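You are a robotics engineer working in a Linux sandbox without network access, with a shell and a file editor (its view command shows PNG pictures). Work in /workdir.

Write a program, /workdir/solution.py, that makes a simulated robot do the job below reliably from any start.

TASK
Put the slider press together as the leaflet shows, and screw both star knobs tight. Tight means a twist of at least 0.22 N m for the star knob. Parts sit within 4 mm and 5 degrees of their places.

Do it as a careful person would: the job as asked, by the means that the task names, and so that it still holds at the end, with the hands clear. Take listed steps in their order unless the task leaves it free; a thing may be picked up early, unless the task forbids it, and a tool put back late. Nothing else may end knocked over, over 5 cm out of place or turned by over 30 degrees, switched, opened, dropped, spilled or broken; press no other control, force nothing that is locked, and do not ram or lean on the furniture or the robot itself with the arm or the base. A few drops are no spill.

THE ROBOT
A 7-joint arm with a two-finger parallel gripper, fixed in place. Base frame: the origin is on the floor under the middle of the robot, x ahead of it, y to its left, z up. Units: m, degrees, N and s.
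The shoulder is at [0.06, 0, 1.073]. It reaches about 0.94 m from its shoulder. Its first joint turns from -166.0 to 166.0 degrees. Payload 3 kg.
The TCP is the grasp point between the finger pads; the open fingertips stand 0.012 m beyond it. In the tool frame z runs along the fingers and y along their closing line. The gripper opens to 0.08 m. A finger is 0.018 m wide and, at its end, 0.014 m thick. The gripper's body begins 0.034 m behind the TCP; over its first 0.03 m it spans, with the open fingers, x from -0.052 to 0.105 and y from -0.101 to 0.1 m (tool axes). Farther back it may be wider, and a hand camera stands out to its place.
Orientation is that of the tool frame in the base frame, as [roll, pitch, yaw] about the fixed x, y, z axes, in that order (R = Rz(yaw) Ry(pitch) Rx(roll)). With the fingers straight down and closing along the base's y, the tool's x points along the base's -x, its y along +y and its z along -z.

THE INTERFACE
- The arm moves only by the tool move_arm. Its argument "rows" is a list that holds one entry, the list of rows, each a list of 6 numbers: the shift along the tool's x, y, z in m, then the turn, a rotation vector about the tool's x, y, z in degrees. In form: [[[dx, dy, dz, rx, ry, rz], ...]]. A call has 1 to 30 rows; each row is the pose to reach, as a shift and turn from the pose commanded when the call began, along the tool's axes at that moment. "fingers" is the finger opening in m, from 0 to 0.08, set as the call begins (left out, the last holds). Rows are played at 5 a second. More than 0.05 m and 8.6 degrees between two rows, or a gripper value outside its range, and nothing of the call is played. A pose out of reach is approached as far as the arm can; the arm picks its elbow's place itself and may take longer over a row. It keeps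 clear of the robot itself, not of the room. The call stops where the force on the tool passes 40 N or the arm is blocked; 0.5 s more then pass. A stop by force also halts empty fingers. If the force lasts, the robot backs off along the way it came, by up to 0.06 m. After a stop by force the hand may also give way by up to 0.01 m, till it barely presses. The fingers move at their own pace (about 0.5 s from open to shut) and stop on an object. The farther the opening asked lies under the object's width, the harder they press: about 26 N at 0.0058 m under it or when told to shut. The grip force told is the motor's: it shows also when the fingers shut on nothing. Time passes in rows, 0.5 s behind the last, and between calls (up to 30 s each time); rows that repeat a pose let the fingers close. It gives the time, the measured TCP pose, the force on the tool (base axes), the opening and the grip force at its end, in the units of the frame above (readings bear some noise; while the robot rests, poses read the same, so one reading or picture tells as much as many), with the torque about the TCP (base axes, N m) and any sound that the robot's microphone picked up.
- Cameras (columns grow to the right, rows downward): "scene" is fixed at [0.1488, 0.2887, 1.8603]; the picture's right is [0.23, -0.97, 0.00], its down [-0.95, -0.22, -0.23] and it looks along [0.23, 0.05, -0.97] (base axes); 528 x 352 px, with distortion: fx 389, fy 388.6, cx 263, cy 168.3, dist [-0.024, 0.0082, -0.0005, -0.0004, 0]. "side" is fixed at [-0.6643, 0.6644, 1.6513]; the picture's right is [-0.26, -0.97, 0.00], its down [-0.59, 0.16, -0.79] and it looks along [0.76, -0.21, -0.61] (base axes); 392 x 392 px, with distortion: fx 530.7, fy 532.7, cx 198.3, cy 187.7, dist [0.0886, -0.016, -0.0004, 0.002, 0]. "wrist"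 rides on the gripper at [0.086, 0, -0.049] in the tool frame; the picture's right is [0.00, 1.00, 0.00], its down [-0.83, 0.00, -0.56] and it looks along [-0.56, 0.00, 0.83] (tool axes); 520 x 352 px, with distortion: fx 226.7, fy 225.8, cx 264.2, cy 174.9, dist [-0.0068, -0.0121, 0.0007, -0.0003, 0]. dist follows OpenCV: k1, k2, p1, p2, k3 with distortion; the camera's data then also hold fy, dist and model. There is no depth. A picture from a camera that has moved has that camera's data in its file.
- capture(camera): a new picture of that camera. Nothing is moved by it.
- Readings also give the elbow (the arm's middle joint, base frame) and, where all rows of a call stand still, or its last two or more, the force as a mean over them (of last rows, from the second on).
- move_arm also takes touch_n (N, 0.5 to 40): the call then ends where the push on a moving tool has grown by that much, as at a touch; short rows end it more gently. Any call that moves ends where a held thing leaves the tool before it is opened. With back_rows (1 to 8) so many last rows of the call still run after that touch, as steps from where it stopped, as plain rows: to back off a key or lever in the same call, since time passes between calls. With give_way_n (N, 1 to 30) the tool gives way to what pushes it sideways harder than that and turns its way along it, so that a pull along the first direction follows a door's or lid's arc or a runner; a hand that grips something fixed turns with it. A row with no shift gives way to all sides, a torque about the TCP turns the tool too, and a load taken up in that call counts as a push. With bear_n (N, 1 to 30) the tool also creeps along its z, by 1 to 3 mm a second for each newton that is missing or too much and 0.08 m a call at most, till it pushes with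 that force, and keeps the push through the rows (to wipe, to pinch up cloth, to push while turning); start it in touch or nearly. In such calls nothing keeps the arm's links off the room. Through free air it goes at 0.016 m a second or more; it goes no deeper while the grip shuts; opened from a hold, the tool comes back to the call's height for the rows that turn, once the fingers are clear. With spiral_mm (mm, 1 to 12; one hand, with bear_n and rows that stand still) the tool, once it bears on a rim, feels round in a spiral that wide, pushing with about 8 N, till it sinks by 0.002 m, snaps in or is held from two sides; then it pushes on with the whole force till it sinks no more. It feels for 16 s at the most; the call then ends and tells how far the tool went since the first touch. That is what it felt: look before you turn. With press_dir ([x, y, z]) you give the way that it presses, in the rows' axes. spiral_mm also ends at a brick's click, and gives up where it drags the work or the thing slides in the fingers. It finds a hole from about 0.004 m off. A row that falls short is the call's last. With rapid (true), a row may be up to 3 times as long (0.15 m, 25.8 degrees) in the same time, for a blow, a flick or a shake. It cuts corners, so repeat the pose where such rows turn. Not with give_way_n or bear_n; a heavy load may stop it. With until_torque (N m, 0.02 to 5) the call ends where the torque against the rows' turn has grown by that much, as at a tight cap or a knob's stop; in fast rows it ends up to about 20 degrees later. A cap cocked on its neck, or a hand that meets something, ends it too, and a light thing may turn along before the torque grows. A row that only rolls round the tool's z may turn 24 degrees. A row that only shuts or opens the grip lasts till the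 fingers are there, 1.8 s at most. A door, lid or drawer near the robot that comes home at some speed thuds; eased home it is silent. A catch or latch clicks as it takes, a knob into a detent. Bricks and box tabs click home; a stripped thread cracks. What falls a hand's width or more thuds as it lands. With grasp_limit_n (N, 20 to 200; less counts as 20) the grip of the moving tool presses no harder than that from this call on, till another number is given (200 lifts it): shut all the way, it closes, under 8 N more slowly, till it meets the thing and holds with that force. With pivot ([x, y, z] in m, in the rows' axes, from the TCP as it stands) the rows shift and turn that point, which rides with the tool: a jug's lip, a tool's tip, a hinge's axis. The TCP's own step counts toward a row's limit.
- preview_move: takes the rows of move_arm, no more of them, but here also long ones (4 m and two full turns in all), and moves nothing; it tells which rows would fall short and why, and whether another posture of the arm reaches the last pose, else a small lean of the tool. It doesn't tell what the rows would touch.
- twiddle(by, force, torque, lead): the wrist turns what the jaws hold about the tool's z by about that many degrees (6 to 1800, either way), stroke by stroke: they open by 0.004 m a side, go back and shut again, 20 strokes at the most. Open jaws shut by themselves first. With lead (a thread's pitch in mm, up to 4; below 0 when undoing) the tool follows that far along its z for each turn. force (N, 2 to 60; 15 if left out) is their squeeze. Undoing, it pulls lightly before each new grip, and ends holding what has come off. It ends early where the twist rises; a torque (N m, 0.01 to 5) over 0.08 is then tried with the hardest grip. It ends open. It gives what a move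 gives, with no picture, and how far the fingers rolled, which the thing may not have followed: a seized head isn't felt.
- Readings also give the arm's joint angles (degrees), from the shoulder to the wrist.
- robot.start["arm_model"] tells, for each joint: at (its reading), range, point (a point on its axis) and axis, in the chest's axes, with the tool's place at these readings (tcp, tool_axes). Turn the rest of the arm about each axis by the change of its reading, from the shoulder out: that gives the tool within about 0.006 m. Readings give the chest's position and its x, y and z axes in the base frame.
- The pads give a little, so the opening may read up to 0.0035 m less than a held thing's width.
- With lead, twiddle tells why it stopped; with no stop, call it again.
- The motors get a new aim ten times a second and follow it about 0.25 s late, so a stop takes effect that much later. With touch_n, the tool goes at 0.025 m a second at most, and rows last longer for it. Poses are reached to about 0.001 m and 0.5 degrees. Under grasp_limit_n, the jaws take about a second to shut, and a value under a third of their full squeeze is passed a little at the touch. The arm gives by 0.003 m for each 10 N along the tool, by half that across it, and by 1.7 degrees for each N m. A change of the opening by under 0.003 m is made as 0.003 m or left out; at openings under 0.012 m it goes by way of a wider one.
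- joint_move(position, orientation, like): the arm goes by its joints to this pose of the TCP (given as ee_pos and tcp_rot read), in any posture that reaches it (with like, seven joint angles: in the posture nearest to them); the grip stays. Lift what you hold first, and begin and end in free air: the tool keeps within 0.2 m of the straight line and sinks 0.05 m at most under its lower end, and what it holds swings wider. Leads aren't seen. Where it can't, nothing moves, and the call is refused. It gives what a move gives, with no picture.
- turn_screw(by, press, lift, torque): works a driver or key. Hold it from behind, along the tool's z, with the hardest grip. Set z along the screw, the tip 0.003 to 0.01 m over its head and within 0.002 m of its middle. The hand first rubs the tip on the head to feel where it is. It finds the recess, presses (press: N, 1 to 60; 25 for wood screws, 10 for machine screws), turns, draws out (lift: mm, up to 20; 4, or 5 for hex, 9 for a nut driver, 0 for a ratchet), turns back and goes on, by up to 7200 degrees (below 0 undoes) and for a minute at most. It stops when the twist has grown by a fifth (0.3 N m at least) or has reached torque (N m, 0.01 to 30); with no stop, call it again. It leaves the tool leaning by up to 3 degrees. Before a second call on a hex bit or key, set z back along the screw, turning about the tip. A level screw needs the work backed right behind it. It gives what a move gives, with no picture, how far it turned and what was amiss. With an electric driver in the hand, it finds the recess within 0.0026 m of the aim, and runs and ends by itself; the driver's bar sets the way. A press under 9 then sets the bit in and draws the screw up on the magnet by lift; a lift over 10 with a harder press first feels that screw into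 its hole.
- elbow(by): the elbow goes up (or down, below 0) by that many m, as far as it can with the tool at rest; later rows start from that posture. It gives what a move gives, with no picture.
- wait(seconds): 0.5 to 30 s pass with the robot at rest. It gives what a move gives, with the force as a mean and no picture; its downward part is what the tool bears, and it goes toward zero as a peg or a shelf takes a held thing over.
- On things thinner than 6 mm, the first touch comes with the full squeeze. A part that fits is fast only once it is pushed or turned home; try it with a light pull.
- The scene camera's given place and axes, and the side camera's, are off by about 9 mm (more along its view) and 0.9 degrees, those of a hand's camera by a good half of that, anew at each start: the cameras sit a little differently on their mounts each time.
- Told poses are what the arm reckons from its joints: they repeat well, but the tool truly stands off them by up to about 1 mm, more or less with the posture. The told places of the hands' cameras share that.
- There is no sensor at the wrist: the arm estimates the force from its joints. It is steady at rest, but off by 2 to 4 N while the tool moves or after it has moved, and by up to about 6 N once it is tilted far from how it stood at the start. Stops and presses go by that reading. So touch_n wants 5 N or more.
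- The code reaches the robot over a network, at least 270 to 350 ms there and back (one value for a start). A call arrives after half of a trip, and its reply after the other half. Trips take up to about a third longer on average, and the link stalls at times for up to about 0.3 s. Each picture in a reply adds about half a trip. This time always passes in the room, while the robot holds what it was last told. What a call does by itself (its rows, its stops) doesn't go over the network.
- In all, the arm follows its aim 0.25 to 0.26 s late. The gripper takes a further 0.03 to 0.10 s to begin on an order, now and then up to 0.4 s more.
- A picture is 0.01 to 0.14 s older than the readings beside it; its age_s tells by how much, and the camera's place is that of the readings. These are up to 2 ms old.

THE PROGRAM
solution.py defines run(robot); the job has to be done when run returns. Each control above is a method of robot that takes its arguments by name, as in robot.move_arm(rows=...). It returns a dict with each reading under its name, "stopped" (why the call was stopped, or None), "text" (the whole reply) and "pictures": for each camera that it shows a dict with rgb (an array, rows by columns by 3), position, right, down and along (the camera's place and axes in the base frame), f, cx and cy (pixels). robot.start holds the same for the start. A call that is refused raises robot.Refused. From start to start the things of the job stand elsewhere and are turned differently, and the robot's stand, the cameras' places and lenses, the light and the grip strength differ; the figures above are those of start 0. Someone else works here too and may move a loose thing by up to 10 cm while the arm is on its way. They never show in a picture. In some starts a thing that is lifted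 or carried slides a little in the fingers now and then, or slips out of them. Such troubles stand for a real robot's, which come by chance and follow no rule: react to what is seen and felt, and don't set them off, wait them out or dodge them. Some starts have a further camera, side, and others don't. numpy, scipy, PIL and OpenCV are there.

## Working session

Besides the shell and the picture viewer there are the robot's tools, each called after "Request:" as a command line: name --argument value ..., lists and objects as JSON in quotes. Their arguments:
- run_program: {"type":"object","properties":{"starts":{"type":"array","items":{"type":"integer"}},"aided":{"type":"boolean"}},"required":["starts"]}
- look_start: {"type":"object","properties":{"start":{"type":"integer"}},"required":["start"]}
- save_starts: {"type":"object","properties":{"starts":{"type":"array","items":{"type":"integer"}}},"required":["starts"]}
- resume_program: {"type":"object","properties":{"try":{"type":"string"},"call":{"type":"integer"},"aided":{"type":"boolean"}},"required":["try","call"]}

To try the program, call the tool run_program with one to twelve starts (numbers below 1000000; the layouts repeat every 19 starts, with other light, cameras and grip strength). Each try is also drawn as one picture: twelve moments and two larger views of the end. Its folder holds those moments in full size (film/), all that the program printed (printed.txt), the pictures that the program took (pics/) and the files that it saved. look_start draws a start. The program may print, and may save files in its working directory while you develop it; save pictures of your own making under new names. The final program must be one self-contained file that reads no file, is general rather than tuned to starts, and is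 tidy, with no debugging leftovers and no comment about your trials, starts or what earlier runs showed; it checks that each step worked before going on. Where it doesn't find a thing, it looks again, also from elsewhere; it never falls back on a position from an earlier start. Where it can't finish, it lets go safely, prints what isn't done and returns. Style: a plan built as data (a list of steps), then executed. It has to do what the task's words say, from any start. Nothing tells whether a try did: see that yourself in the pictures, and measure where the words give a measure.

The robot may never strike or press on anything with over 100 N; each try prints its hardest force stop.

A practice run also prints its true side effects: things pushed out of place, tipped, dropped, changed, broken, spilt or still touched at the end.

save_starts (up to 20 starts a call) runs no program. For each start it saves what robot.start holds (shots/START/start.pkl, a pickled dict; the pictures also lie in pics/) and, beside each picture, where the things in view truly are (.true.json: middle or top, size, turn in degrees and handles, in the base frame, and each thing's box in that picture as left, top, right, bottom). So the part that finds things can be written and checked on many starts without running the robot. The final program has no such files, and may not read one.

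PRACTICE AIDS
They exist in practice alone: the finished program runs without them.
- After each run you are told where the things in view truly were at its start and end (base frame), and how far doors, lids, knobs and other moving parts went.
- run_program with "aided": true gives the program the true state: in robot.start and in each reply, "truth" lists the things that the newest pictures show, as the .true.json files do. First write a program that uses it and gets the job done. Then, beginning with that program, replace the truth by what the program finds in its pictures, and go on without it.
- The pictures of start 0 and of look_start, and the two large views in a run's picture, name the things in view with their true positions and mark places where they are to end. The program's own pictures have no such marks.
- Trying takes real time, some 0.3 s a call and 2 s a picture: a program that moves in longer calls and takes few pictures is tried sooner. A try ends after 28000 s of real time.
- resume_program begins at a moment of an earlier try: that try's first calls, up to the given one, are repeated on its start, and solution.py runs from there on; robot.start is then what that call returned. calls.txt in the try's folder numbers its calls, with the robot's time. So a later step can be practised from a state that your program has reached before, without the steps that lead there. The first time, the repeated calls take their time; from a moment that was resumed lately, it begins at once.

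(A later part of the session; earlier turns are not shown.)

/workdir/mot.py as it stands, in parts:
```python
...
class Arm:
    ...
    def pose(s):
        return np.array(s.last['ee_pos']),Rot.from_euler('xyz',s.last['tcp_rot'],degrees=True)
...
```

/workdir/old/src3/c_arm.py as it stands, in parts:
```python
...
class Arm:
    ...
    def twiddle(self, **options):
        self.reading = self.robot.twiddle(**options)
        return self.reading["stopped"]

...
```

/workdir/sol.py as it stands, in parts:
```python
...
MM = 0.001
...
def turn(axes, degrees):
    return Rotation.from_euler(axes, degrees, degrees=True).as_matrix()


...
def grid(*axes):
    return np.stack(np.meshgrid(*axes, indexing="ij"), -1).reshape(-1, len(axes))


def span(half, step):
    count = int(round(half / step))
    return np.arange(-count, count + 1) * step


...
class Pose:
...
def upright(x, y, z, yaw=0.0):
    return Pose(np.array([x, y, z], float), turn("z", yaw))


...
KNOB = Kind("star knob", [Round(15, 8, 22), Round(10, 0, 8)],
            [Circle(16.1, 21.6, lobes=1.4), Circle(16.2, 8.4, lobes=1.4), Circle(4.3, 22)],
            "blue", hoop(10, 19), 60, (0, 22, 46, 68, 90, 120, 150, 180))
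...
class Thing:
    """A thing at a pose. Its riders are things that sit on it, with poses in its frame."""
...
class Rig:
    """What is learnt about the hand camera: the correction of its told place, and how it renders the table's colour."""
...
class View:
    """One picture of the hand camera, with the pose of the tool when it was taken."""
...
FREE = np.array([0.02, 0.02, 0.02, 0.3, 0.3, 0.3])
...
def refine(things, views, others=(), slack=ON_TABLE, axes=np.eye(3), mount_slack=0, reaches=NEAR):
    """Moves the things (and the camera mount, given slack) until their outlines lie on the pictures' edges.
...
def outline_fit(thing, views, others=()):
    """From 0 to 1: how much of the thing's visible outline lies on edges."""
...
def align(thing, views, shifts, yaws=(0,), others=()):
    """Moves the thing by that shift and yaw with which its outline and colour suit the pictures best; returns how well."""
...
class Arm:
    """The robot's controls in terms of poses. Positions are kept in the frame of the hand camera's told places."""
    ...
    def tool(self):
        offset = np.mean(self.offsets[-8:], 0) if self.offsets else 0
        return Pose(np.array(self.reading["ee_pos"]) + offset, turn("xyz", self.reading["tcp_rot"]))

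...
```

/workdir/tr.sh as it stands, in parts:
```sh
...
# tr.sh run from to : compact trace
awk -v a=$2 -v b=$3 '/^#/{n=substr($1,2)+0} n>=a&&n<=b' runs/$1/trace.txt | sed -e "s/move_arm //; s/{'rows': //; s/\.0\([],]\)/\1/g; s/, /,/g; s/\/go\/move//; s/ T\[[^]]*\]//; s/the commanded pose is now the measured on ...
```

View /workdir/runs/018_start9/film.png

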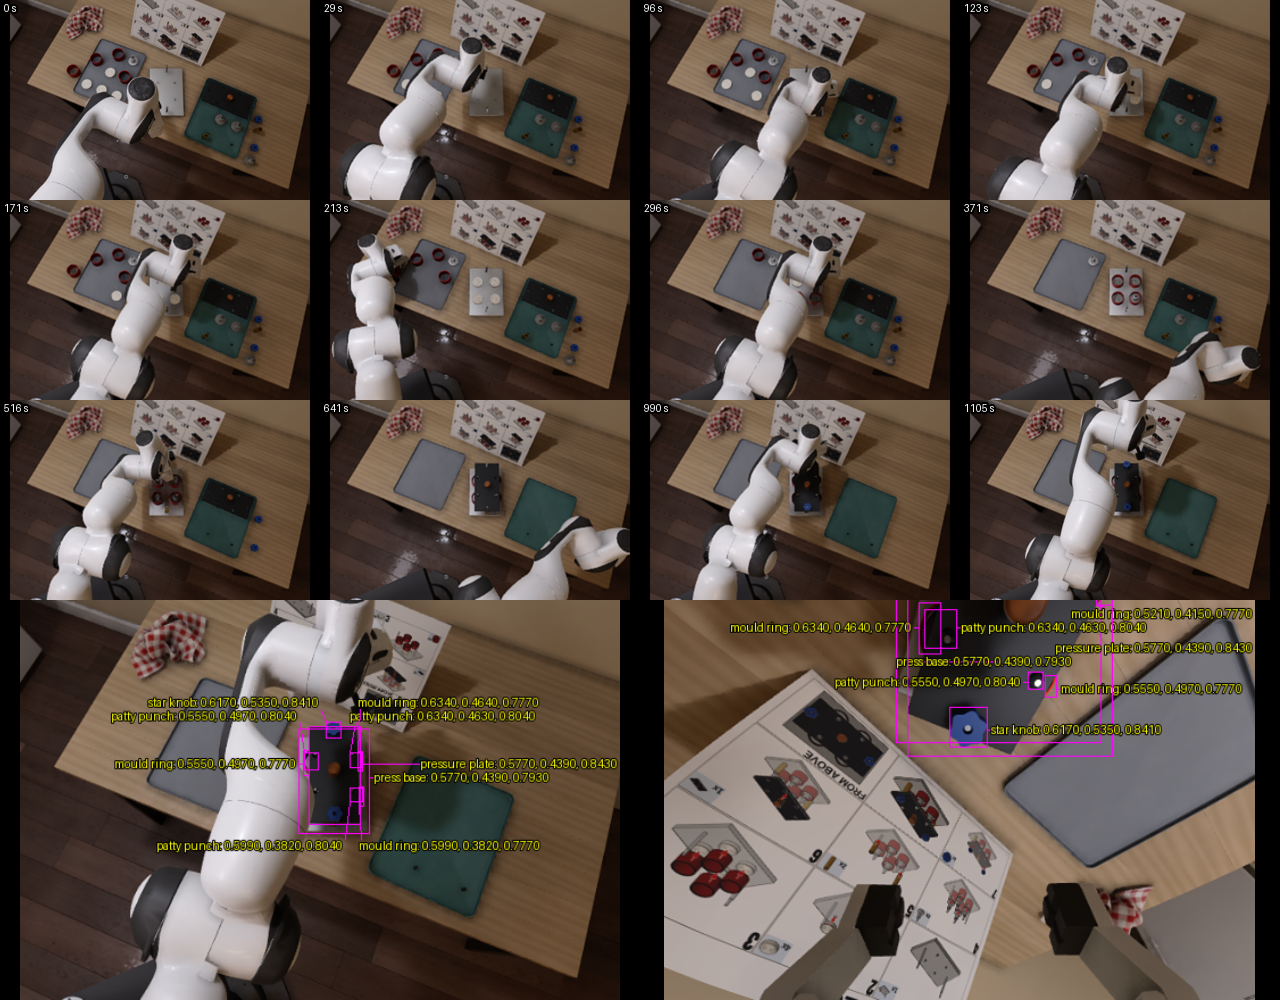

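```bash
cd /workdir && for s in 1 6 9; do echo == $s; grep -B1 -E "touch short ([3-9]\.|[1-9][0-9])" runs/018_start$s/trace.txt | sed -e "s/move_arm //; s/{'rows': //; s/\.0\([],]\)/\1/g; s/, /,/g; s/seat\/insert\/touch_down//; s/'touch_n': 8//; s/ j\[[^]]*\]//; s/: the force on the tool.*//" | grep -v '^--' | paste - - | cut -c1-230; done
```

```text
== 1
#75 t159 /touch_down '7:[-1,0.1,16.9,0.2,0,0]',} -> [430.8,506.2,776.1] [-179.7,-0.2,-93.9] F[1.2,-2.5,3.2] T[-0.02,0.09,-0.04] w50.4 g45 stopped in row 5	   touch short 3.2 lateral before [0,-0.9] after [0.3,-1]
#81 t166 /touch_down '7:[-1.3,0.3,15.8,0.2,-0,-0.3]',} -> [431.3,506.8,776.5] [-179.8,-0.2,-93.7] F[-0.7,-0.9,0.9] T[0.11,-0.17,0.09] w50.4 g45 stopped in row 6	   touch short 3.6 lateral before [0.2,-1.2] after [0.9,-0.6]
#87 t173 /touch_down '7:[-0,-0.2,17.1,0.3,0.4,-0.4]',} -> [432.8,506.9,776.3] [-179.9,0.2,-93.4] F[0.5,-1.1,0.2] T[-0.04,0.05,0.02] w50.4 g45 stopped in row 6	   touch short 3.4 lateral before [-0.3,-0.1] after [0.6,-0.6]
#93 t180 /touch_down '7:[-0.1,-0.1,17.4,0.3,0,0.1]',} -> [430.6,509.2,778.6] [-179.8,-0.1,-93.4] F[-0.6,-1.3,1.6] T[0.01,0.01,0.04] w50.4 g45 stopped in row 5	   touch short 5.6 lateral before [-0.1,-0] after [0.2,-0.2]
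#99 t187 /touch_down '7:[-0.1,-0.7,16.2,0.4,0.1,0.2]',} -> [430,506.7,776.5] [-179.5,-0.3,-93.2] F[0.8,-2,2] T[0.1,0.02,-0.1] w50.4 g44 stopped in row 6	   touch short 3.5 lateral before [-0.7,-0] after [1.3,-0.9]
#282 t521 /touch_down '30:[-0.4,0.4,73.5,-0,0.1,0.2]',} -> [394.6,358,847.8] [-179.8,-0.2,-114.9] F[1.3,-1.1,-1.3] T[0.14,-0.1,0.14] w20.5 g45 stopped in row 28	   touch short 30.7 lateral before [0.1,-0.2] after [0.4,-0.6]
#370 t842 /touch_down '9:[0.7,0.5,20.5,0.1,0.1,0.1]',} -> [387.1,564.3,862.8] [179.9,0.2,-96.1] F[0.1,0.5,-0.4] T[0.16,-0.11,-0.05] w34.7 g45 stopped in row 6	   touch short 6.6 lateral before [0.6,0.6] after [0.2,-0.2]
== 6
#280 t569 /touch_down '30:[0.1,0.3,73.5,0,0.2,0.2]',} -> [475.4,336.3,845.4] [-179.9,0.2,-121.1] F[-0.7,-0.5,0.9] T[-0.05,-0.2,0.04] w19.2 g26 stopped in row 28	   touch short 28.4 lateral before [-0.1,-0.5] after [-0.8,-0.6]
#287 t583 /touch_down '11:[-1.2,-0.4,26.5,0.2,-0.3,-0.1]',} -> [475.5,335.6,825.9] [-179.9,0.2,-121.5] F[-1.9,-2,1.6] T[-0.17,-0.08,-0.23] w19.2 g25 stopped in row 6	   touch short 8.9 lateral before [0.8,-0.3] after [-0.8,-1]
#293 t593 /touch_down '30:[-0.1,-0.5,74.6,0.1,-0.1,0.2]',} -> [477.8,337.1,883.1] [180,-0.2,-121.1] F[-0.4,2.2,-0.9] T[-0.32,-0.09,-0.07] w19.2 g26 stopped in row 13	   touch short 66.2 lateral before [-0.4,0.6] after [-0.3,0.5]
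#299 t604 /touch_down '30:[-0.3,0.7,73.3,-0.2,-0,-0.2]',} -> [475.7,337.4,860] [-179.8,-0.2,-121.5] F[0.1,0.6,0] T[-0.03,-0.12,0.2] w19.2 g26 stopped in row 22	   touch short 43.1 lateral before [0.1,-0.5] after [-0.5,-1]
#323 t653 /touch_down '30:[-0.3,0.3,74.7,-0,-0.1,0.1]',} -> [565.1,524,853.7] [-180,-0.1,-117.4] F[-0.3,0.1,0.1] T[-0.15,-0.05,-0.16] w19.2 g26 stopped in row 25	   touch short 36.4 lateral before [0.2,-0] after [0.3,-0.7]
#329 t664 /touch_down '30:[-0.2,-0.4,74.9,0.3,-0.1,-0.1]',} -> [564.9,524.2,854.3] [-179.9,0,-117.4] F[-1.2,1.8,-0.3] T[-0.17,-0.23,0.05] w19.2 g25 stopped in row 24	   touch short 37.0 lateral before [-0.1,0.1] after [-0.1,-0.6]
#335 t675 /touch_down '30:[0.5,0.8,73.5,0,0.1,-0.1]',} -> [565.8,524.9,861.2] [179.9,-0.3,-117.4] F[0.1,2.3,1.3] T[-0.04,-0.03,0] w19.2 g26 stopped in row 23	   touch short 43.9 lateral before [1.1,0.2] after [-1,-0.1]
#341 t686 /touch_down '30:[-0.1,0.3,74.5,-0.2,0,0.3]',} -> [565.1,526.3,872.2] [-179.9,0.3,-117.5] F[-0.4,1.5,-0.4] T[-0.18,-0.06,0.05] w19.2 g26 stopped in row 17	   touch short 55.0 lateral before [-0.2,0.2] after [0.1,-0.5]
#348 t699 /touch_down '11:[-0.8,1,27.2,0,0.2,0.2]',} -> [563.8,523.8,834.4] [-179.9,-0.2,-117.2] F[4,-3.2,-0.7] T[0.01,-0.17,-0.17] w19.2 g26 stopped in row 3	   touch short 17.2 lateral before [0.1,0.2] after [0.7,-1.2]
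== 9
#270 t516 /touch_down '30:[25.6,0.4,68.7,-0,-0,-0.1]',} -> [619.4,535.1,852.1] [-179.6,19.9,171.3] F[-0.8,-1,-1.1] T[-0.04,-0.23,0.14] w19.2 g35 stopped in row 26	   touch short 35.3 lateral before [0.9,-0] after [-0.8,0.5]
#276 t527 /touch_down '30:[24.7,0.4,68.9,-0,-0,-0.1]',} -> [619.6,534.7,853.5] [-179.6,19.9,171.3] F[-1.6,0.4,-0.5] T[-0.05,0.04,0.15] w19.2 g34 stopped in row 26	   touch short 36.6 lateral before [-0.3,0.2] after [-0.7,0.1]
#282 t536 /touch_down '30:[24.7,0.4,69.1,-0,-0,-0.1]',} -> [621.3,534.9,881.5] [-179.6,19.8,171.3] F[-0.2,0.3,-1.8] T[-0.31,-0.26,-0.07] w19.2 g35 stopped in row 15	   touch short 64.5 lateral before [-0.4,0.2] after [-0.6,0.3]
#288 t547 /touch_down '30:[25.4,0.4,70,-0,-0,-0.1]',} -> [619.7,535.4,857.1] [-179.2,20.2,171.5] F[-1.2,-2.2,-2] T[-0.1,-0.43,-0.02] w19.2 g35 stopped in row 23	   touch short 40.1 lateral before [0.2,0.1] after [-0.4,-1.1]
#312 t592 /touch_down '16:[10.3,0.4,37.3,-0.1,-0.3,0.3]',} -> [578,440,861.4] [180,15.9,-45.3] F[-0.3,-1.5,-2.5] T[-0.05,-0.15,-0.01] w27.9 g35 stopped in row 14	   touch short 5.2 lateral before [0.2,0.1] after [-0.3,-0.4]
#318 t600 /touch_down '16:[9.7,-0.3,36.9,-0,-0.1,0.2]',} -> [578.1,440.5,861.7] [-179.9,15.6,-45.4] F[-0.1,-0.3,-1.8] T[-0.24,-0.2,-0.02] w27.9 g35 stopped in row 13	   touch short 5.6 lateral before [0.1,-0.7] after [-0.4,-0.1]
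#324 t607 /touch_down '16:[10.4,0.4,36.9,-0.1,0,-0.1]',} -> [580.6,440.6,883.2] [-179.8,15.7,-45.4] F[0,-0.8,-0.2] T[-0.04,-0.23,0.07] w27.9 g35 stopped in row 4	   touch short 27.2 lateral before [0.2,0.2] after [0.2,0.1]
#330 t614 /touch_down '16:[10.5,0.5,36.8,-0.1,-0.1,0.1]',} -> [578.4,443,883.7] [-179.8,15.3,-45.4] F[0.4,-1.1,-1.1] T[-0.08,-0.21,0.09] w27.9 g35 stopped in row 5	   touch short 27.7 lateral before [-0,0.6] after [-0.1,0.7]
#336 t623 /touch_down '16:[10.3,-0.7,36.7,0.1,0.2,-0.1]',} -> [577.5,440.5,861.6] [-180,15.7,-45.4] F[0.8,-0.9,-3.7] T[-0.15,-0.15,0.05] w27.9 g35 stopped in row 14	   touch short 5.6 lateral before [-0.4,-0.6] after [0.9,-0.1]
```

```bash
cd /workdir && grep -h twiddle runs/018_start{1,6}/trace.txt | sed -e "s/{'by.*30}//; s/F\[[^]]*\]//" | cut -c1-250; cat > solution.py <<'EOF'
import numpy as np
def run(robot):
    def roll(a,**k):
        l=robot.move_arm(rows=[[[0,0,0,0,0,a]]*3],**k)
        return '%.1f:%.2f'%(l['tcp_rot'][2],l['ft_torque'][2])
    print('free',[roll(0.5) for _ in range(8)])
    print('back',[roll(-0.5) for _ in range(8)])
    print('fwd',[roll(0.5) for _ in range(3)])
    print('grip',roll(0,fingers=0.0),roll(0))
    print('turn',[roll(0.25) for _ in range(24)])
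    print('turn',[roll(2) for _ in range(16)])
    robot.move_arm(rows=[[[0]*6]*3],fingers=0.054)
    print('free',[roll(0.5) for _ in range(4)])
EOF
```

```text
#350 t702 screw twiddle  -> [394.1, 356.2, 853.1] [-179.4, 0.3, 125.7]  T[0.08, 0.11, 0.03] w54.3 g0 j[42.0, 13.0, 5.0, 139.0, -3.0, 28.0, 103.0]  {'fingers rolled': 1020.0, 'strokes': 7}
#351 t765 screw twiddle  -> [394.0, 356.0, 850.3] [179.8, 0.0, 125.4]  T[-0.06, 0.0, -0.07] w54.2 g0 j[42.0, 13.0, 5.0, 140.0, -3.0, 27.0, 103.0]  {'fingers rolled': 900.0, 'strokes': 6}
#352 t800 screw twiddle  -> [393.5, 356.3, 849.8] [180.0, -0.4, -73.3]  T[-0.02, 0.09, 0.06] w54.3 g0 j[16.0, 15.0, 29.0, 139.0, -16.0, 28.0, -48.0] the twist at the wrist rose to the torque asked for {'fingers rolled': 235.0, 'strokes': 4}
#353 t814 screw twiddle  -> [393.5, 356.5, 849.8] [180.0, -0.4, -85.2]  T[-0.04, -0.02, 0.07] w54.5 g0 j[18.0, 15.0, 27.0, 139.0, -15.0, 28.0, -37.0] the twist at the wrist rose to the torque asked for {'fingers rolled': 12.0, 'strokes': 2}
#385 t926 screw twiddle  -> [385.7, 564.0, 853.2] [-179.6, -0.5, 109.7]  T[0.16, 0.13, -0.13] w53.4 g0 j[79.0, 36.0, -21.0, 104.0, 19.0, 44.0, 118.0]  {'fingers rolled': 1050.0, 'strokes': 7}
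#386 t988 screw twiddle  -> [385.9, 563.7, 849.7] [179.4, -0.2, 109.5]  T[-0.07, 0.22, -0.03] w52.4 g0 j[80.0, 36.0, -22.0, 104.0, 19.0, 43.0, 119.0]  {'fingers rolled': 900.0, 'strokes': 6}
#387 t1024 screw twiddle  -> [385.5, 563.7, 849.3] [-179.4, 0.6, -60.5]  T[-0.01, 0.35, -0.03] w52.5 g0 j[42.0, 36.0, 19.0, 104.0, -16.0, 42.0, -50.0] the twist at the wrist rose to the torque asked for {'fingers rolled': 209.0, 'strokes': 4}
#388 t1036 screw twiddle  -> [385.3, 563.9, 849.2] [-179.9, 0.6, -64.7]  T[0.45, 0.17, 0.12] w53.6 g0 j[43.0, 36.0, 18.0, 104.0, -15.0, 42.0, -46.0] the twist at the wrist rose to the torque asked for {'fingers rolled': 1.0, 'strokes': 2}
#397 t847 screw twiddle  -> [474.4, 335.8, 853.5] [179.4, 0.4, 119.0]  T[-0.26, -0.13, -0.06] w53.6 g0 j[40.0, 18.0, -1.0, 131.0, -0.0, 30.0, 100.0]  {'fingers rolled': 1020.0, 'strokes': 7}
#398 t910 screw twiddle  -> [474.4, 335.8, 850.3] [179.4, -0.1, 78.5]  T[-0.1, -0.21, -0.09] w53.6 g0 j[85.0, 26.0, -44.0, 130.0, 32.0, 35.0, 119.0]  {'fingers rolled': 940.0, 'strokes': 6}
#399 t946 screw twiddle  -> [474.1, 335.4, 849.4] [-179.7, 0.2, -88.6]  T[-0.2, -0.01, -0.11] w52.5 g0 j[41.0, 19.0, -2.0, 131.0, 1.0, 30.0, -53.0] the twist at the wrist rose to the torque asked for {'fingers rolled': 208.0, 'strokes': 4}
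#400 t957 screw twiddle  -> [474.0, 335.1, 849.4] [-180.0, 0.2, -89.3]  T[-0.21, -0.05, -0.11] w52.5 g0 j[40.0, 19.0, -1.0, 131.0, 1.0, 30.0, -52.0] the twist at the wrist rose to the torque asked for {'fingers rolled': 0.0, 'strokes': 2}
#424 t1060 screw twiddle  -> [563.9, 523.1, 851.4] [-179.3, 0.3, 105.4]  T[-0.08, 0.02, -0.03] w53.6 g0 j[56.0, 48.0, -13.0, 81.0, 12.0, 54.0, 115.0]  {'fingers rolled': 1040.0, 'strokes': 7}
#425 t1122 screw twiddle  -> [563.2, 523.8, 849.0] [-179.9, 0.1, 114.6]  T[-0.28, -0.09, -0.09] w52.5 g0 j[53.0, 47.0, -9.0, 82.0, 8.0, 52.0, 107.0]  {'fingers rolled': 890.0, 'strokes': 6}
#426 t1156 screw twiddle  -> [563.6, 523.4, 847.7] [179.8, 0.7, -71.0]  T[0.03, -0.12, -0.05] w52.5 g0 j[28.0, 49.0, 23.0, 82.0, -21.0, 53.0, -52.0] the twist at the wrist rose to the torque asked for {'fingers rolled': 234.0, 'strokes': 4}
#427 t1168 screw twiddle  -> [563.5, 523.8, 847.7] [179.9, 0.6, -71.7]  T[-0.03, -0.09, -0.1] w53.6 g0 j[29.0, 49.0, 23.0, 82.0, -21.0, 53.0, -52.0] the twist at the wrist rose to the torque asked for {'fingers rolled': 0.0, 'strokes': 2}
```

Request:
resume_program --try "018_start6" --call 427 --aided true

```text
start 6: the program ran to its end; ended at 1266 s after 66 calls; force stops 0; side effects: none; picture: runs/019_start6/film.png
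truly, at the start (base frame, m): press base middle [0.52, 0.43, 0.793], turned -115.0 degrees; floor disc middle [0.123, 0.64, 0.75], turned -45.0 degrees; mould ring middle [0.168, 0.708, 0.763], turned -154.0 degrees; patty punch middle [0.385, 0.668, 0.778], turned -45.0 degrees; floor disc middle [0.241, 0.523, 0.75], turned -45.0 degrees; mould ring middle [0.313, 0.596, 0.763], turned -45.0 degrees; patty punch middle [0.644, 0.26, 0.778], turned -45.0 degrees; floor disc middle [0.254, 0.654, 0.75], turned -45.0 degrees; mould ring middle [0.267, 0.785, 0.763], turned -45.0 degrees; patty punch middle [0.571, 0.186, 0.778], turned 26.0 degrees; floor disc middle [0.182, 0.582, 0.75], turned -45.0 degrees; mould ring middle [0.326, 0.727, 0.763], turned -45.0 degrees; patty punch middle [0.762, 0.142, 0.778], turned -45.0 degrees; pressure plate middle [0.783, 0.281, 0.767], turned -45.0 degrees; spacer sleeve middle [0.743, -0.009, 0.771], turned -54.0 degrees; spacer sleeve middle [0.699, 0.029, 0.775], turned -56.0 degrees
truly, at the end (base frame, m): press base middle [0.519, 0.43, 0.793], turned -116.0 degrees; floor disc middle [0.499, 0.489, 0.764], turned -75.0 degrees; mould ring middle [0.462, 0.409, 0.777], turned -107.0 degrees; patty punch middle [0.5, 0.489, 0.804], turned -56.0 degrees; floor disc middle [0.539, 0.372, 0.764], turned -59.0 degrees; mould ring middle [0.577, 0.452, 0.777], turned -80.0 degrees; patty punch middle [0.576, 0.452, 0.804], turned -23.0 degrees; floor disc middle [0.576, 0.452, 0.764], turned -61.0 degrees; mould ring middle [0.499, 0.489, 0.777], turned -116.0 degrees; patty punch middle [0.538, 0.373, 0.804], turned 55.0 degrees; floor disc middle [0.462, 0.409, 0.764], turned -90.0 degrees; mould ring middle [0.538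, 0.372, 0.777], turned -60.0 degrees; patty punch middle [0.462, 0.409, 0.804], turned -18.0 degrees; pressure plate middle [0.519, 0.43, 0.843], turned 64.0 degrees; spacer sleeve middle [0.474, 0.336, 0.789], turned -9.0 degrees; spacer sleeve middle [0.564, 0.523, 0.789], turned -5.0 degrees
free ['-72.2:-0.15', '-72.7:-0.17', '-73.2:0.03', '-73.7:-0.09', '-74.2:-0.06', '-74.7:-0.14', '-75.2:-0.10', '-75.7:-0.19']
back ['-75.2:-0.04', '-74.7:-0.10', '-74.2:-0.03', '-73.7:0.01', '-73.2:-0.07', '-72.7:-0.02', '-72.2:0.06', '-71.7:-0.05']
fwd ['-72.2:-0.07', '-72.7:-0.08', '-73.2:-0.17']
grip -73.1:-0.22 -73.1:0.01
turn ['-73.2:0.02', '-73.3:0.10', '-73.5:0.00', '-73.7:0.10', '-73.9:0.05', '-74.1:-0.24', '-74.4:-0.07', '-74.6:0.34', '-75.2:-0.13', '-75.4:-0.12', '-75.5:0.12', '-75.6:-0.14', '-75.8:0.29', '-76.3:0.12', '-76.5:0.23', '-76.6:0.13', '-77.1:0.26', '-77.3:-0.05', '-77.4:0.08', '-77.8:0.28', '-78.0:0.27', '-78.2:0.16', '-78.6:0.05', '-78.8:0.26']
turn ['-80.5:0.11', '-82.7:0.20', '-84.9:-0.01', '-86.7:0.08', '-88.7:0.11', '-90.9:-0.15', '-92.6:0.28', '-94.7:0.20', '-96.8:-0.03', '-99.1:0.00', '-101.2:-0.25', '-103.3:-0.07', '-105.0:-0.23', '-107.0:-0.04', '-108.4:0.17', '-110.3:0.48']
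free ['-111.6:-0.14', '-112.1:-0.09', '-112.6:-0.12', '-113.1:-0.11']
```

Request:
resume_program --try "018_start1" --call 388 --aided true

```text
start 1: the program ran to its end; ended at 1132 s after 66 calls; force stops 0; side effects: none; picture: runs/020_start1/film.png
truly, at the start (base frame, m): press base middle [0.391, 0.46, 0.793], turned 92.0 degrees; floor disc middle [0.018, 0.665, 0.75], turned -50.0 degrees; mould ring middle [0.039, 0.788, 0.759], turned 114.0 degrees; patty punch middle [0.309, 0.694, 0.778], turned -45.0 degrees; floor disc middle [0.178, 0.577, 0.75], turned -49.0 degrees; mould ring middle [0.237, 0.622, 0.763], turned -45.0 degrees; patty punch middle [0.538, 0.295, 0.778], turned -45.0 degrees; floor disc middle [0.178, 0.68, 0.75], turned -45.0 degrees; mould ring middle [0.192, 0.819, 0.763], turned 4.0 degrees; patty punch middle [0.597, 0.236, 0.778], turned -45.0 degrees; floor disc middle [0.082, 0.587, 0.75], turned -123.0 degrees; mould ring middle [0.25, 0.752, 0.763], turned -45.0 degrees; patty punch middle [0.641, 0.027, 0.774], turned 59.0 degrees; pressure plate middle [0.677, 0.316, 0.767], turned -45.0 degrees; spacer sleeve middle [0.633, 0.177, 0.775], turned -50.0 degrees; spacer sleeve middle [0.7, 0.175, 0.775], turned -50.0 degrees
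truly, at the end (base frame, m): press base middle [0.39, 0.46, 0.793], turned 92.0 degrees; floor disc middle [0.345, 0.503, 0.764], turned -87.0 degrees; mould ring middle [0.431, 0.506, 0.777], turned 85.0 degrees; patty punch middle [0.434, 0.418, 0.804], turned -120.0 degrees; floor disc middle [0.349, 0.415, 0.764], turned -40.0 degrees; mould ring middle [0.434, 0.418, 0.777], turned -121.0 degrees; patty punch middle [0.348, 0.416, 0.804], turned -7.0 degrees; floor disc middle [0.434, 0.418, 0.764], turned -48.0 degrees; mould ring middle [0.345, 0.503, 0.777], turned -39.0 degrees; patty punch middle [0.345, 0.504, 0.804], turned -17.0 degrees; floor disc middle [0.431, 0.506, 0.764], turned -86.0 degrees; mould ring middle [0.349, 0.415, 0.777], turned 172.0 degrees; patty punch middle [0.432, 0.507, 0.804], turned 119.0 degrees; pressure plate middle [0.391, 0.46, 0.843], turned -88.0 degrees; spacer sleeve middle [0.393, 0.356, 0.789], turned -24.0 degrees; spacer sleeve middle [0.386, 0.564, 0.789], turned -9.0 degrees
free ['-65.2:0.30', '-65.7:0.29', '-66.2:0.10', '-66.7:0.19', '-67.2:0.12', '-67.7:0.03', '-68.2:-0.13', '-68.7:0.04']
back ['-68.2:0.07', '-67.7:-0.10', '-67.1:-0.16', '-66.7:-0.09', '-66.2:0.00', '-65.7:0.01', '-65.1:0.12', '-64.7:0.04']
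fwd ['-65.2:0.04', '-65.7:-0.02', '-66.2:0.08']
grip -66.1:0.06 -66.1:0.36
turn ['-66.1:0.21', '-66.3:0.14', '-66.6:-0.30', '-66.8:0.11', '-67.0:0.03', '-67.3:0.46', '-67.5:0.41', '-67.7:0.05', '-67.9:0.24', '-68.1:0.50', '-68.6:0.71', '-68.8:0.38', '-69.0:0.41', '-69.2:0.48', '-69.3:0.53', '-69.8:-0.03', '-70.0:-0.05', '-70.2:-0.07', '-70.4:0.06', '-70.6:-0.06', '-71.1:0.40', '-71.3:0.36', '-71.4:0.20', '-71.5:0.18']
turn ['-73.5:0.32', '-75.2:0.37', '-77.2:0.28', '-79.1:0.52', '-80.9:0.81', '-83.4:0.67', '-84.9:0.91', '-87.2:0.89', '-89.0:0.87', '-91.2:0.34', '-93.3:0.62', '-95.4:0.24', '-97.5:0.36', '-99.7:0.57', '-101.5:0.51', '-103.7:0.49']
free ['-104.8:0.13', '-105.3:0.00', '-105.8:0.07', '-106.3:0.08']
```

```bash
cd /workdir && cat > probe.py <<'EOF'

def run(robot):
    arm=Arm(robot) if 'arm_model' in robot.start else None
    st={'l':robot.start,'p':None}
    def yaw():
        l=st['l'];c=robot.capture(camera='wrist');tool=Pose(np.array(l['ee_pos']),turn('xyz',l['tcp_rot']))
        v=View(c['pictures']['wrist'],tool,l['grip_width'],Rig())
        k=Thing(KNOB,upright(*tool.p[:2],0.83,0))
        align(k,[v],grid(span(8,1),span(8,1),[0])*MM,span(30,4));refine([k],[v],slack=FREE*[1,1,1,.1,.1,1]);refine([k],[v],slack=FREE*[1,1,1,.1,.1,1])
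        T=[t['yaw'] for t in c.get('truth',[]) if 'knob' in t['name']]
        return 'yaw %.1f fit %.2f'%(k.pose.yaw%60,outline_fit(k,[v])),T
    def tw(**k):
        st['l']=l=robot.twiddle(**k);print(k,l['fingers rolled'],l['strokes'],(l['stopped'] or '')[:70],l.get('heard',''),*yaw())
    print(*yaw())
    tw(by=-90,lead=-1.25,force=30)
    st['l']=robot.move_arm(rows=[[[0]*6]*3],fingers=0.054)
    for t in (0.05,0.1,0.15,0.2,0.25,0.3,0.3,0.35,0.4,0.5,0.6):
        tw(by=150,torque=t,force=30)
EOF
cat sol.py probe.py > solution.py
```

```text
(no output)
```

Request:
resume_program --try "018_start6" --call 427 --aided true

```text
start 6: the program ran to its end; ended at 1327 s after 26 calls; force stops 0; side effects: none; picture: runs/021_start6/film.png
truly, at the start (base frame, m): press base middle [0.52, 0.43, 0.793], turned -115.0 degrees; floor disc middle [0.123, 0.64, 0.75], turned -45.0 degrees; mould ring middle [0.168, 0.708, 0.763], turned -154.0 degrees; patty punch middle [0.385, 0.668, 0.778], turned -45.0 degrees; floor disc middle [0.241, 0.523, 0.75], turned -45.0 degrees; mould ring middle [0.313, 0.596, 0.763], turned -45.0 degrees; patty punch middle [0.644, 0.26, 0.778], turned -45.0 degrees; floor disc middle [0.254, 0.654, 0.75], turned -45.0 degrees; mould ring middle [0.267, 0.785, 0.763], turned -45.0 degrees; patty punch middle [0.571, 0.186, 0.778], turned 26.0 degrees; floor disc middle [0.182, 0.582, 0.75], turned -45.0 degrees; mould ring middle [0.326, 0.727, 0.763], turned -45.0 degrees; patty punch middle [0.762, 0.142, 0.778], turned -45.0 degrees; pressure plate middle [0.783, 0.281, 0.767], turned -45.0 degrees; spacer sleeve middle [0.743, -0.009, 0.771], turned -54.0 degrees; spacer sleeve middle [0.699,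 0.029, 0.775], turned -56.0 degrees
truly, at the end (base frame, m): press base middle [0.519, 0.43, 0.793], turned -116.0 degrees; mould ring middle [0.462, 0.409, 0.777], turned -107.0 degrees; patty punch middle [0.5, 0.489, 0.804], turned -56.0 degrees; mould ring middle [0.577, 0.452, 0.777], turned -80.0 degrees; patty punch middle [0.577, 0.451, 0.804], turned -23.0 degrees; mould ring middle [0.5, 0.489, 0.777], turned -116.0 degrees; patty punch middle [0.538, 0.372, 0.804], turned 55.0 degrees; mould ring middle [0.538, 0.372, 0.777], turned -60.0 degrees; patty punch middle [0.462, 0.409, 0.804], turned -18.0 degrees; pressure plate middle [0.519, 0.43, 0.843], turned 64.0 degrees; spacer sleeve middle [0.474, 0.336, 0.789], turned -9.0 degrees; star knob middle [0.474, 0.336, 0.841], turned 46.0 degrees; star knob middle [0.564, 0.523, 0.841], turned -34.0 degrees; slider press leaflet middle [0.673, 0.708, 0.873], turned -36.0 degrees; grey tray middle [0.254, 0.654, 0.746], turned -45.0 degrees; teal tray middle [0.716, 0.214, 0.749], turned -45.0 degrees
yaw 2.6 fit 0.81 [46.0, -27.0]
{'by': -90, 'lead': -1.25, 'force': 30} -90.0 3   yaw 33.4 fit 0.76 [46.0, 63.0]
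{'by': 150, 'torque': 0.05, 'force': 30} 41.0 2 the twist at the wrist rose to the torque asked for  yaw 48.7 fit 0.43 [46.0, 5.0]
{'by': 150, 'torque': 0.1, 'force': 30} 2.0 2 the twist at the wrist rose to the torque asked for  yaw 23.9 fit 0.65 [46.0, -3.0]
{'by': 150, 'torque': 0.15, 'force': 30} 2.0 2 the twist at the wrist rose to the torque asked for  yaw 21.9 fit 0.74 [46.0, -8.0]
{'by': 150, 'torque': 0.2, 'force': 30} 2.0 2 the twist at the wrist rose to the torque asked for  yaw 15.3 fit 0.78 [46.0, -15.0]
{'by': 150, 'torque': 0.25, 'force': 30} 2.0 2 the twist at the wrist rose to the torque asked for  yaw 14.4 fit 0.79 [46.0, -16.0]
{'by': 150, 'torque': 0.3, 'force': 30} 1.0 2 the twist at the wrist rose to the torque asked for  yaw 8.9 fit 0.81 [46.0, -21.0]
{'by': 150, 'torque': 0.3, 'force': 30} 1.0 2 the twist at the wrist rose to the torque asked for  yaw 7.7 fit 0.79 [46.0, -22.0]
{'by': 150, 'torque': 0.35, 'force': 30} 1.0 2 the twist at the wrist rose to the torque asked for  yaw 7.3 fit 0.80 [46.0, -23.0]
{'by': 150, 'torque': 0.4, 'force': 30} 1.0 2 the twist at the wrist rose to the torque asked for  yaw 4.0 fit 0.79 [46.0, -26.0]
{'by': 150, 'torque': 0.5, 'force': 30} 1.0 2 the twist at the wrist rose to the torque asked for  yaw 59.0 fit 0.75 [46.0, -31.0]
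{'by': 150, 'torque': 0.6, 'force': 30} 1.0 2 the twist at the wrist rose to the torque asked for  yaw 56.6 fit 0.76 [46.0, -34.0]
```

Request:
resume_program --try "018_start1" --call 388 --aided true

```text
start 1: the program ran to its end; ended at 1192 s after 26 calls; force stops 0; side effects: none; picture: runs/022_start1/film.png
truly, at the start (base frame, m): press base middle [0.391, 0.46, 0.793], turned 92.0 degrees; floor disc middle [0.018, 0.665, 0.75], turned -50.0 degrees; mould ring middle [0.039, 0.788, 0.759], turned 114.0 degrees; patty punch middle [0.309, 0.694, 0.778], turned -45.0 degrees; floor disc middle [0.178, 0.577, 0.75], turned -49.0 degrees; mould ring middle [0.237, 0.622, 0.763], turned -45.0 degrees; patty punch middle [0.538, 0.295, 0.778], turned -45.0 degrees; floor disc middle [0.178, 0.68, 0.75], turned -45.0 degrees; mould ring middle [0.192, 0.819, 0.763], turned 4.0 degrees; patty punch middle [0.597, 0.236, 0.778], turned -45.0 degrees; floor disc middle [0.082, 0.587, 0.75], turned -123.0 degrees; mould ring middle [0.25, 0.752, 0.763], turned -45.0 degrees; patty punch middle [0.641, 0.027, 0.774], turned 59.0 degrees; pressure plate middle [0.677, 0.316, 0.767], turned -45.0 degrees; spacer sleeve middle [0.633, 0.177, 0.775], turned -50.0 degrees; spacer sleeve middle [0.7, 0.175, 0.775], turned -50.0 degrees
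truly, at the end (base frame, m): press base middle [0.39, 0.46, 0.793], turned 92.0 degrees; mould ring middle [0.431, 0.506, 0.777], turned 85.0 degrees; patty punch middle [0.434, 0.418, 0.804], turned -120.0 degrees; mould ring middle [0.434, 0.418, 0.777], turned -121.0 degrees; patty punch middle [0.348, 0.416, 0.804], turned -7.0 degrees; mould ring middle [0.345, 0.503, 0.777], turned -39.0 degrees; patty punch middle [0.345, 0.504, 0.804], turned -17.0 degrees; mould ring middle [0.349, 0.416, 0.777], turned 172.0 degrees; patty punch middle [0.432, 0.507, 0.804], turned 119.0 degrees; pressure plate middle [0.391, 0.461, 0.843], turned -88.0 degrees; spacer sleeve middle [0.393, 0.356, 0.789], turned -24.0 degrees; star knob middle [0.394, 0.356, 0.841], turned -101.0 degrees; star knob middle [0.386, 0.564, 0.841], turned 1.0 degrees; grey tray middle [0.178, 0.68, 0.746], turned -45.0 degrees; slider press leaflet middle [0.661, 0.659, 0.873], turned -32.0 degrees; teal tray middle [0.61, 0.249, 0.749], turned -45.0 degrees
yaw 39.3 fit 0.71 [-101.0, 9.0]
{'by': -90, 'lead': -1.25, 'force': 30} -90.0 2   yaw 11.2 fit 0.70 [-101.0, 99.0]
{'by': 150, 'torque': 0.05, 'force': 30} 23.0 2 the twist at the wrist rose to the torque asked for  yaw 47.2 fit 0.43 [-101.0, 76.0]
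{'by': 150, 'torque': 0.1, 'force': 30} 32.0 2 the twist at the wrist rose to the torque asked for  yaw 1.8 fit 0.24 [-101.0, 36.0]
{'by': 150, 'torque': 0.15, 'force': 30} 11.0 2 the twist at the wrist rose to the torque asked for  yaw 54.0 fit 0.79 [-101.0, 24.0]
{'by': 150, 'torque': 0.2, 'force': 30} 1.0 2 the twist at the wrist rose to the torque asked for  yaw 52.9 fit 0.76 [-101.0, 23.0]
{'by': 150, 'torque': 0.25, 'force': 30} 2.0 2 the twist at the wrist rose to the torque asked for  yaw 51.8 fit 0.77 [-101.0, 22.0]
{'by': 150, 'torque': 0.3, 'force': 30} 1.0 2 the twist at the wrist rose to the torque asked for  yaw 47.7 fit 0.77 [-101.0, 18.0]
{'by': 150, 'torque': 0.3, 'force': 30} 1.0 2 the twist at the wrist rose to the torque asked for  yaw 45.8 fit 0.78 [-101.0, 16.0]
{'by': 150, 'torque': 0.35, 'force': 30} 1.0 2 the twist at the wrist rose to the torque asked for  yaw 44.4 fit 0.77 [-101.0, 15.0]
{'by': 150, 'torque': 0.4, 'force': 30} 1.0 2 the twist at the wrist rose to the torque asked for  yaw 41.0 fit 0.76 [-101.0, 11.0]
{'by': 150, 'torque': 0.5, 'force': 30} 1.0 2 the twist at the wrist rose to the torque asked for  yaw 35.0 fit 0.80 [-101.0, 6.0]
{'by': 150, 'torque': 0.6, 'force': 30} 150.0 2   yaw 30.0 fit 0.83 [-101.0, 1.0]
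```

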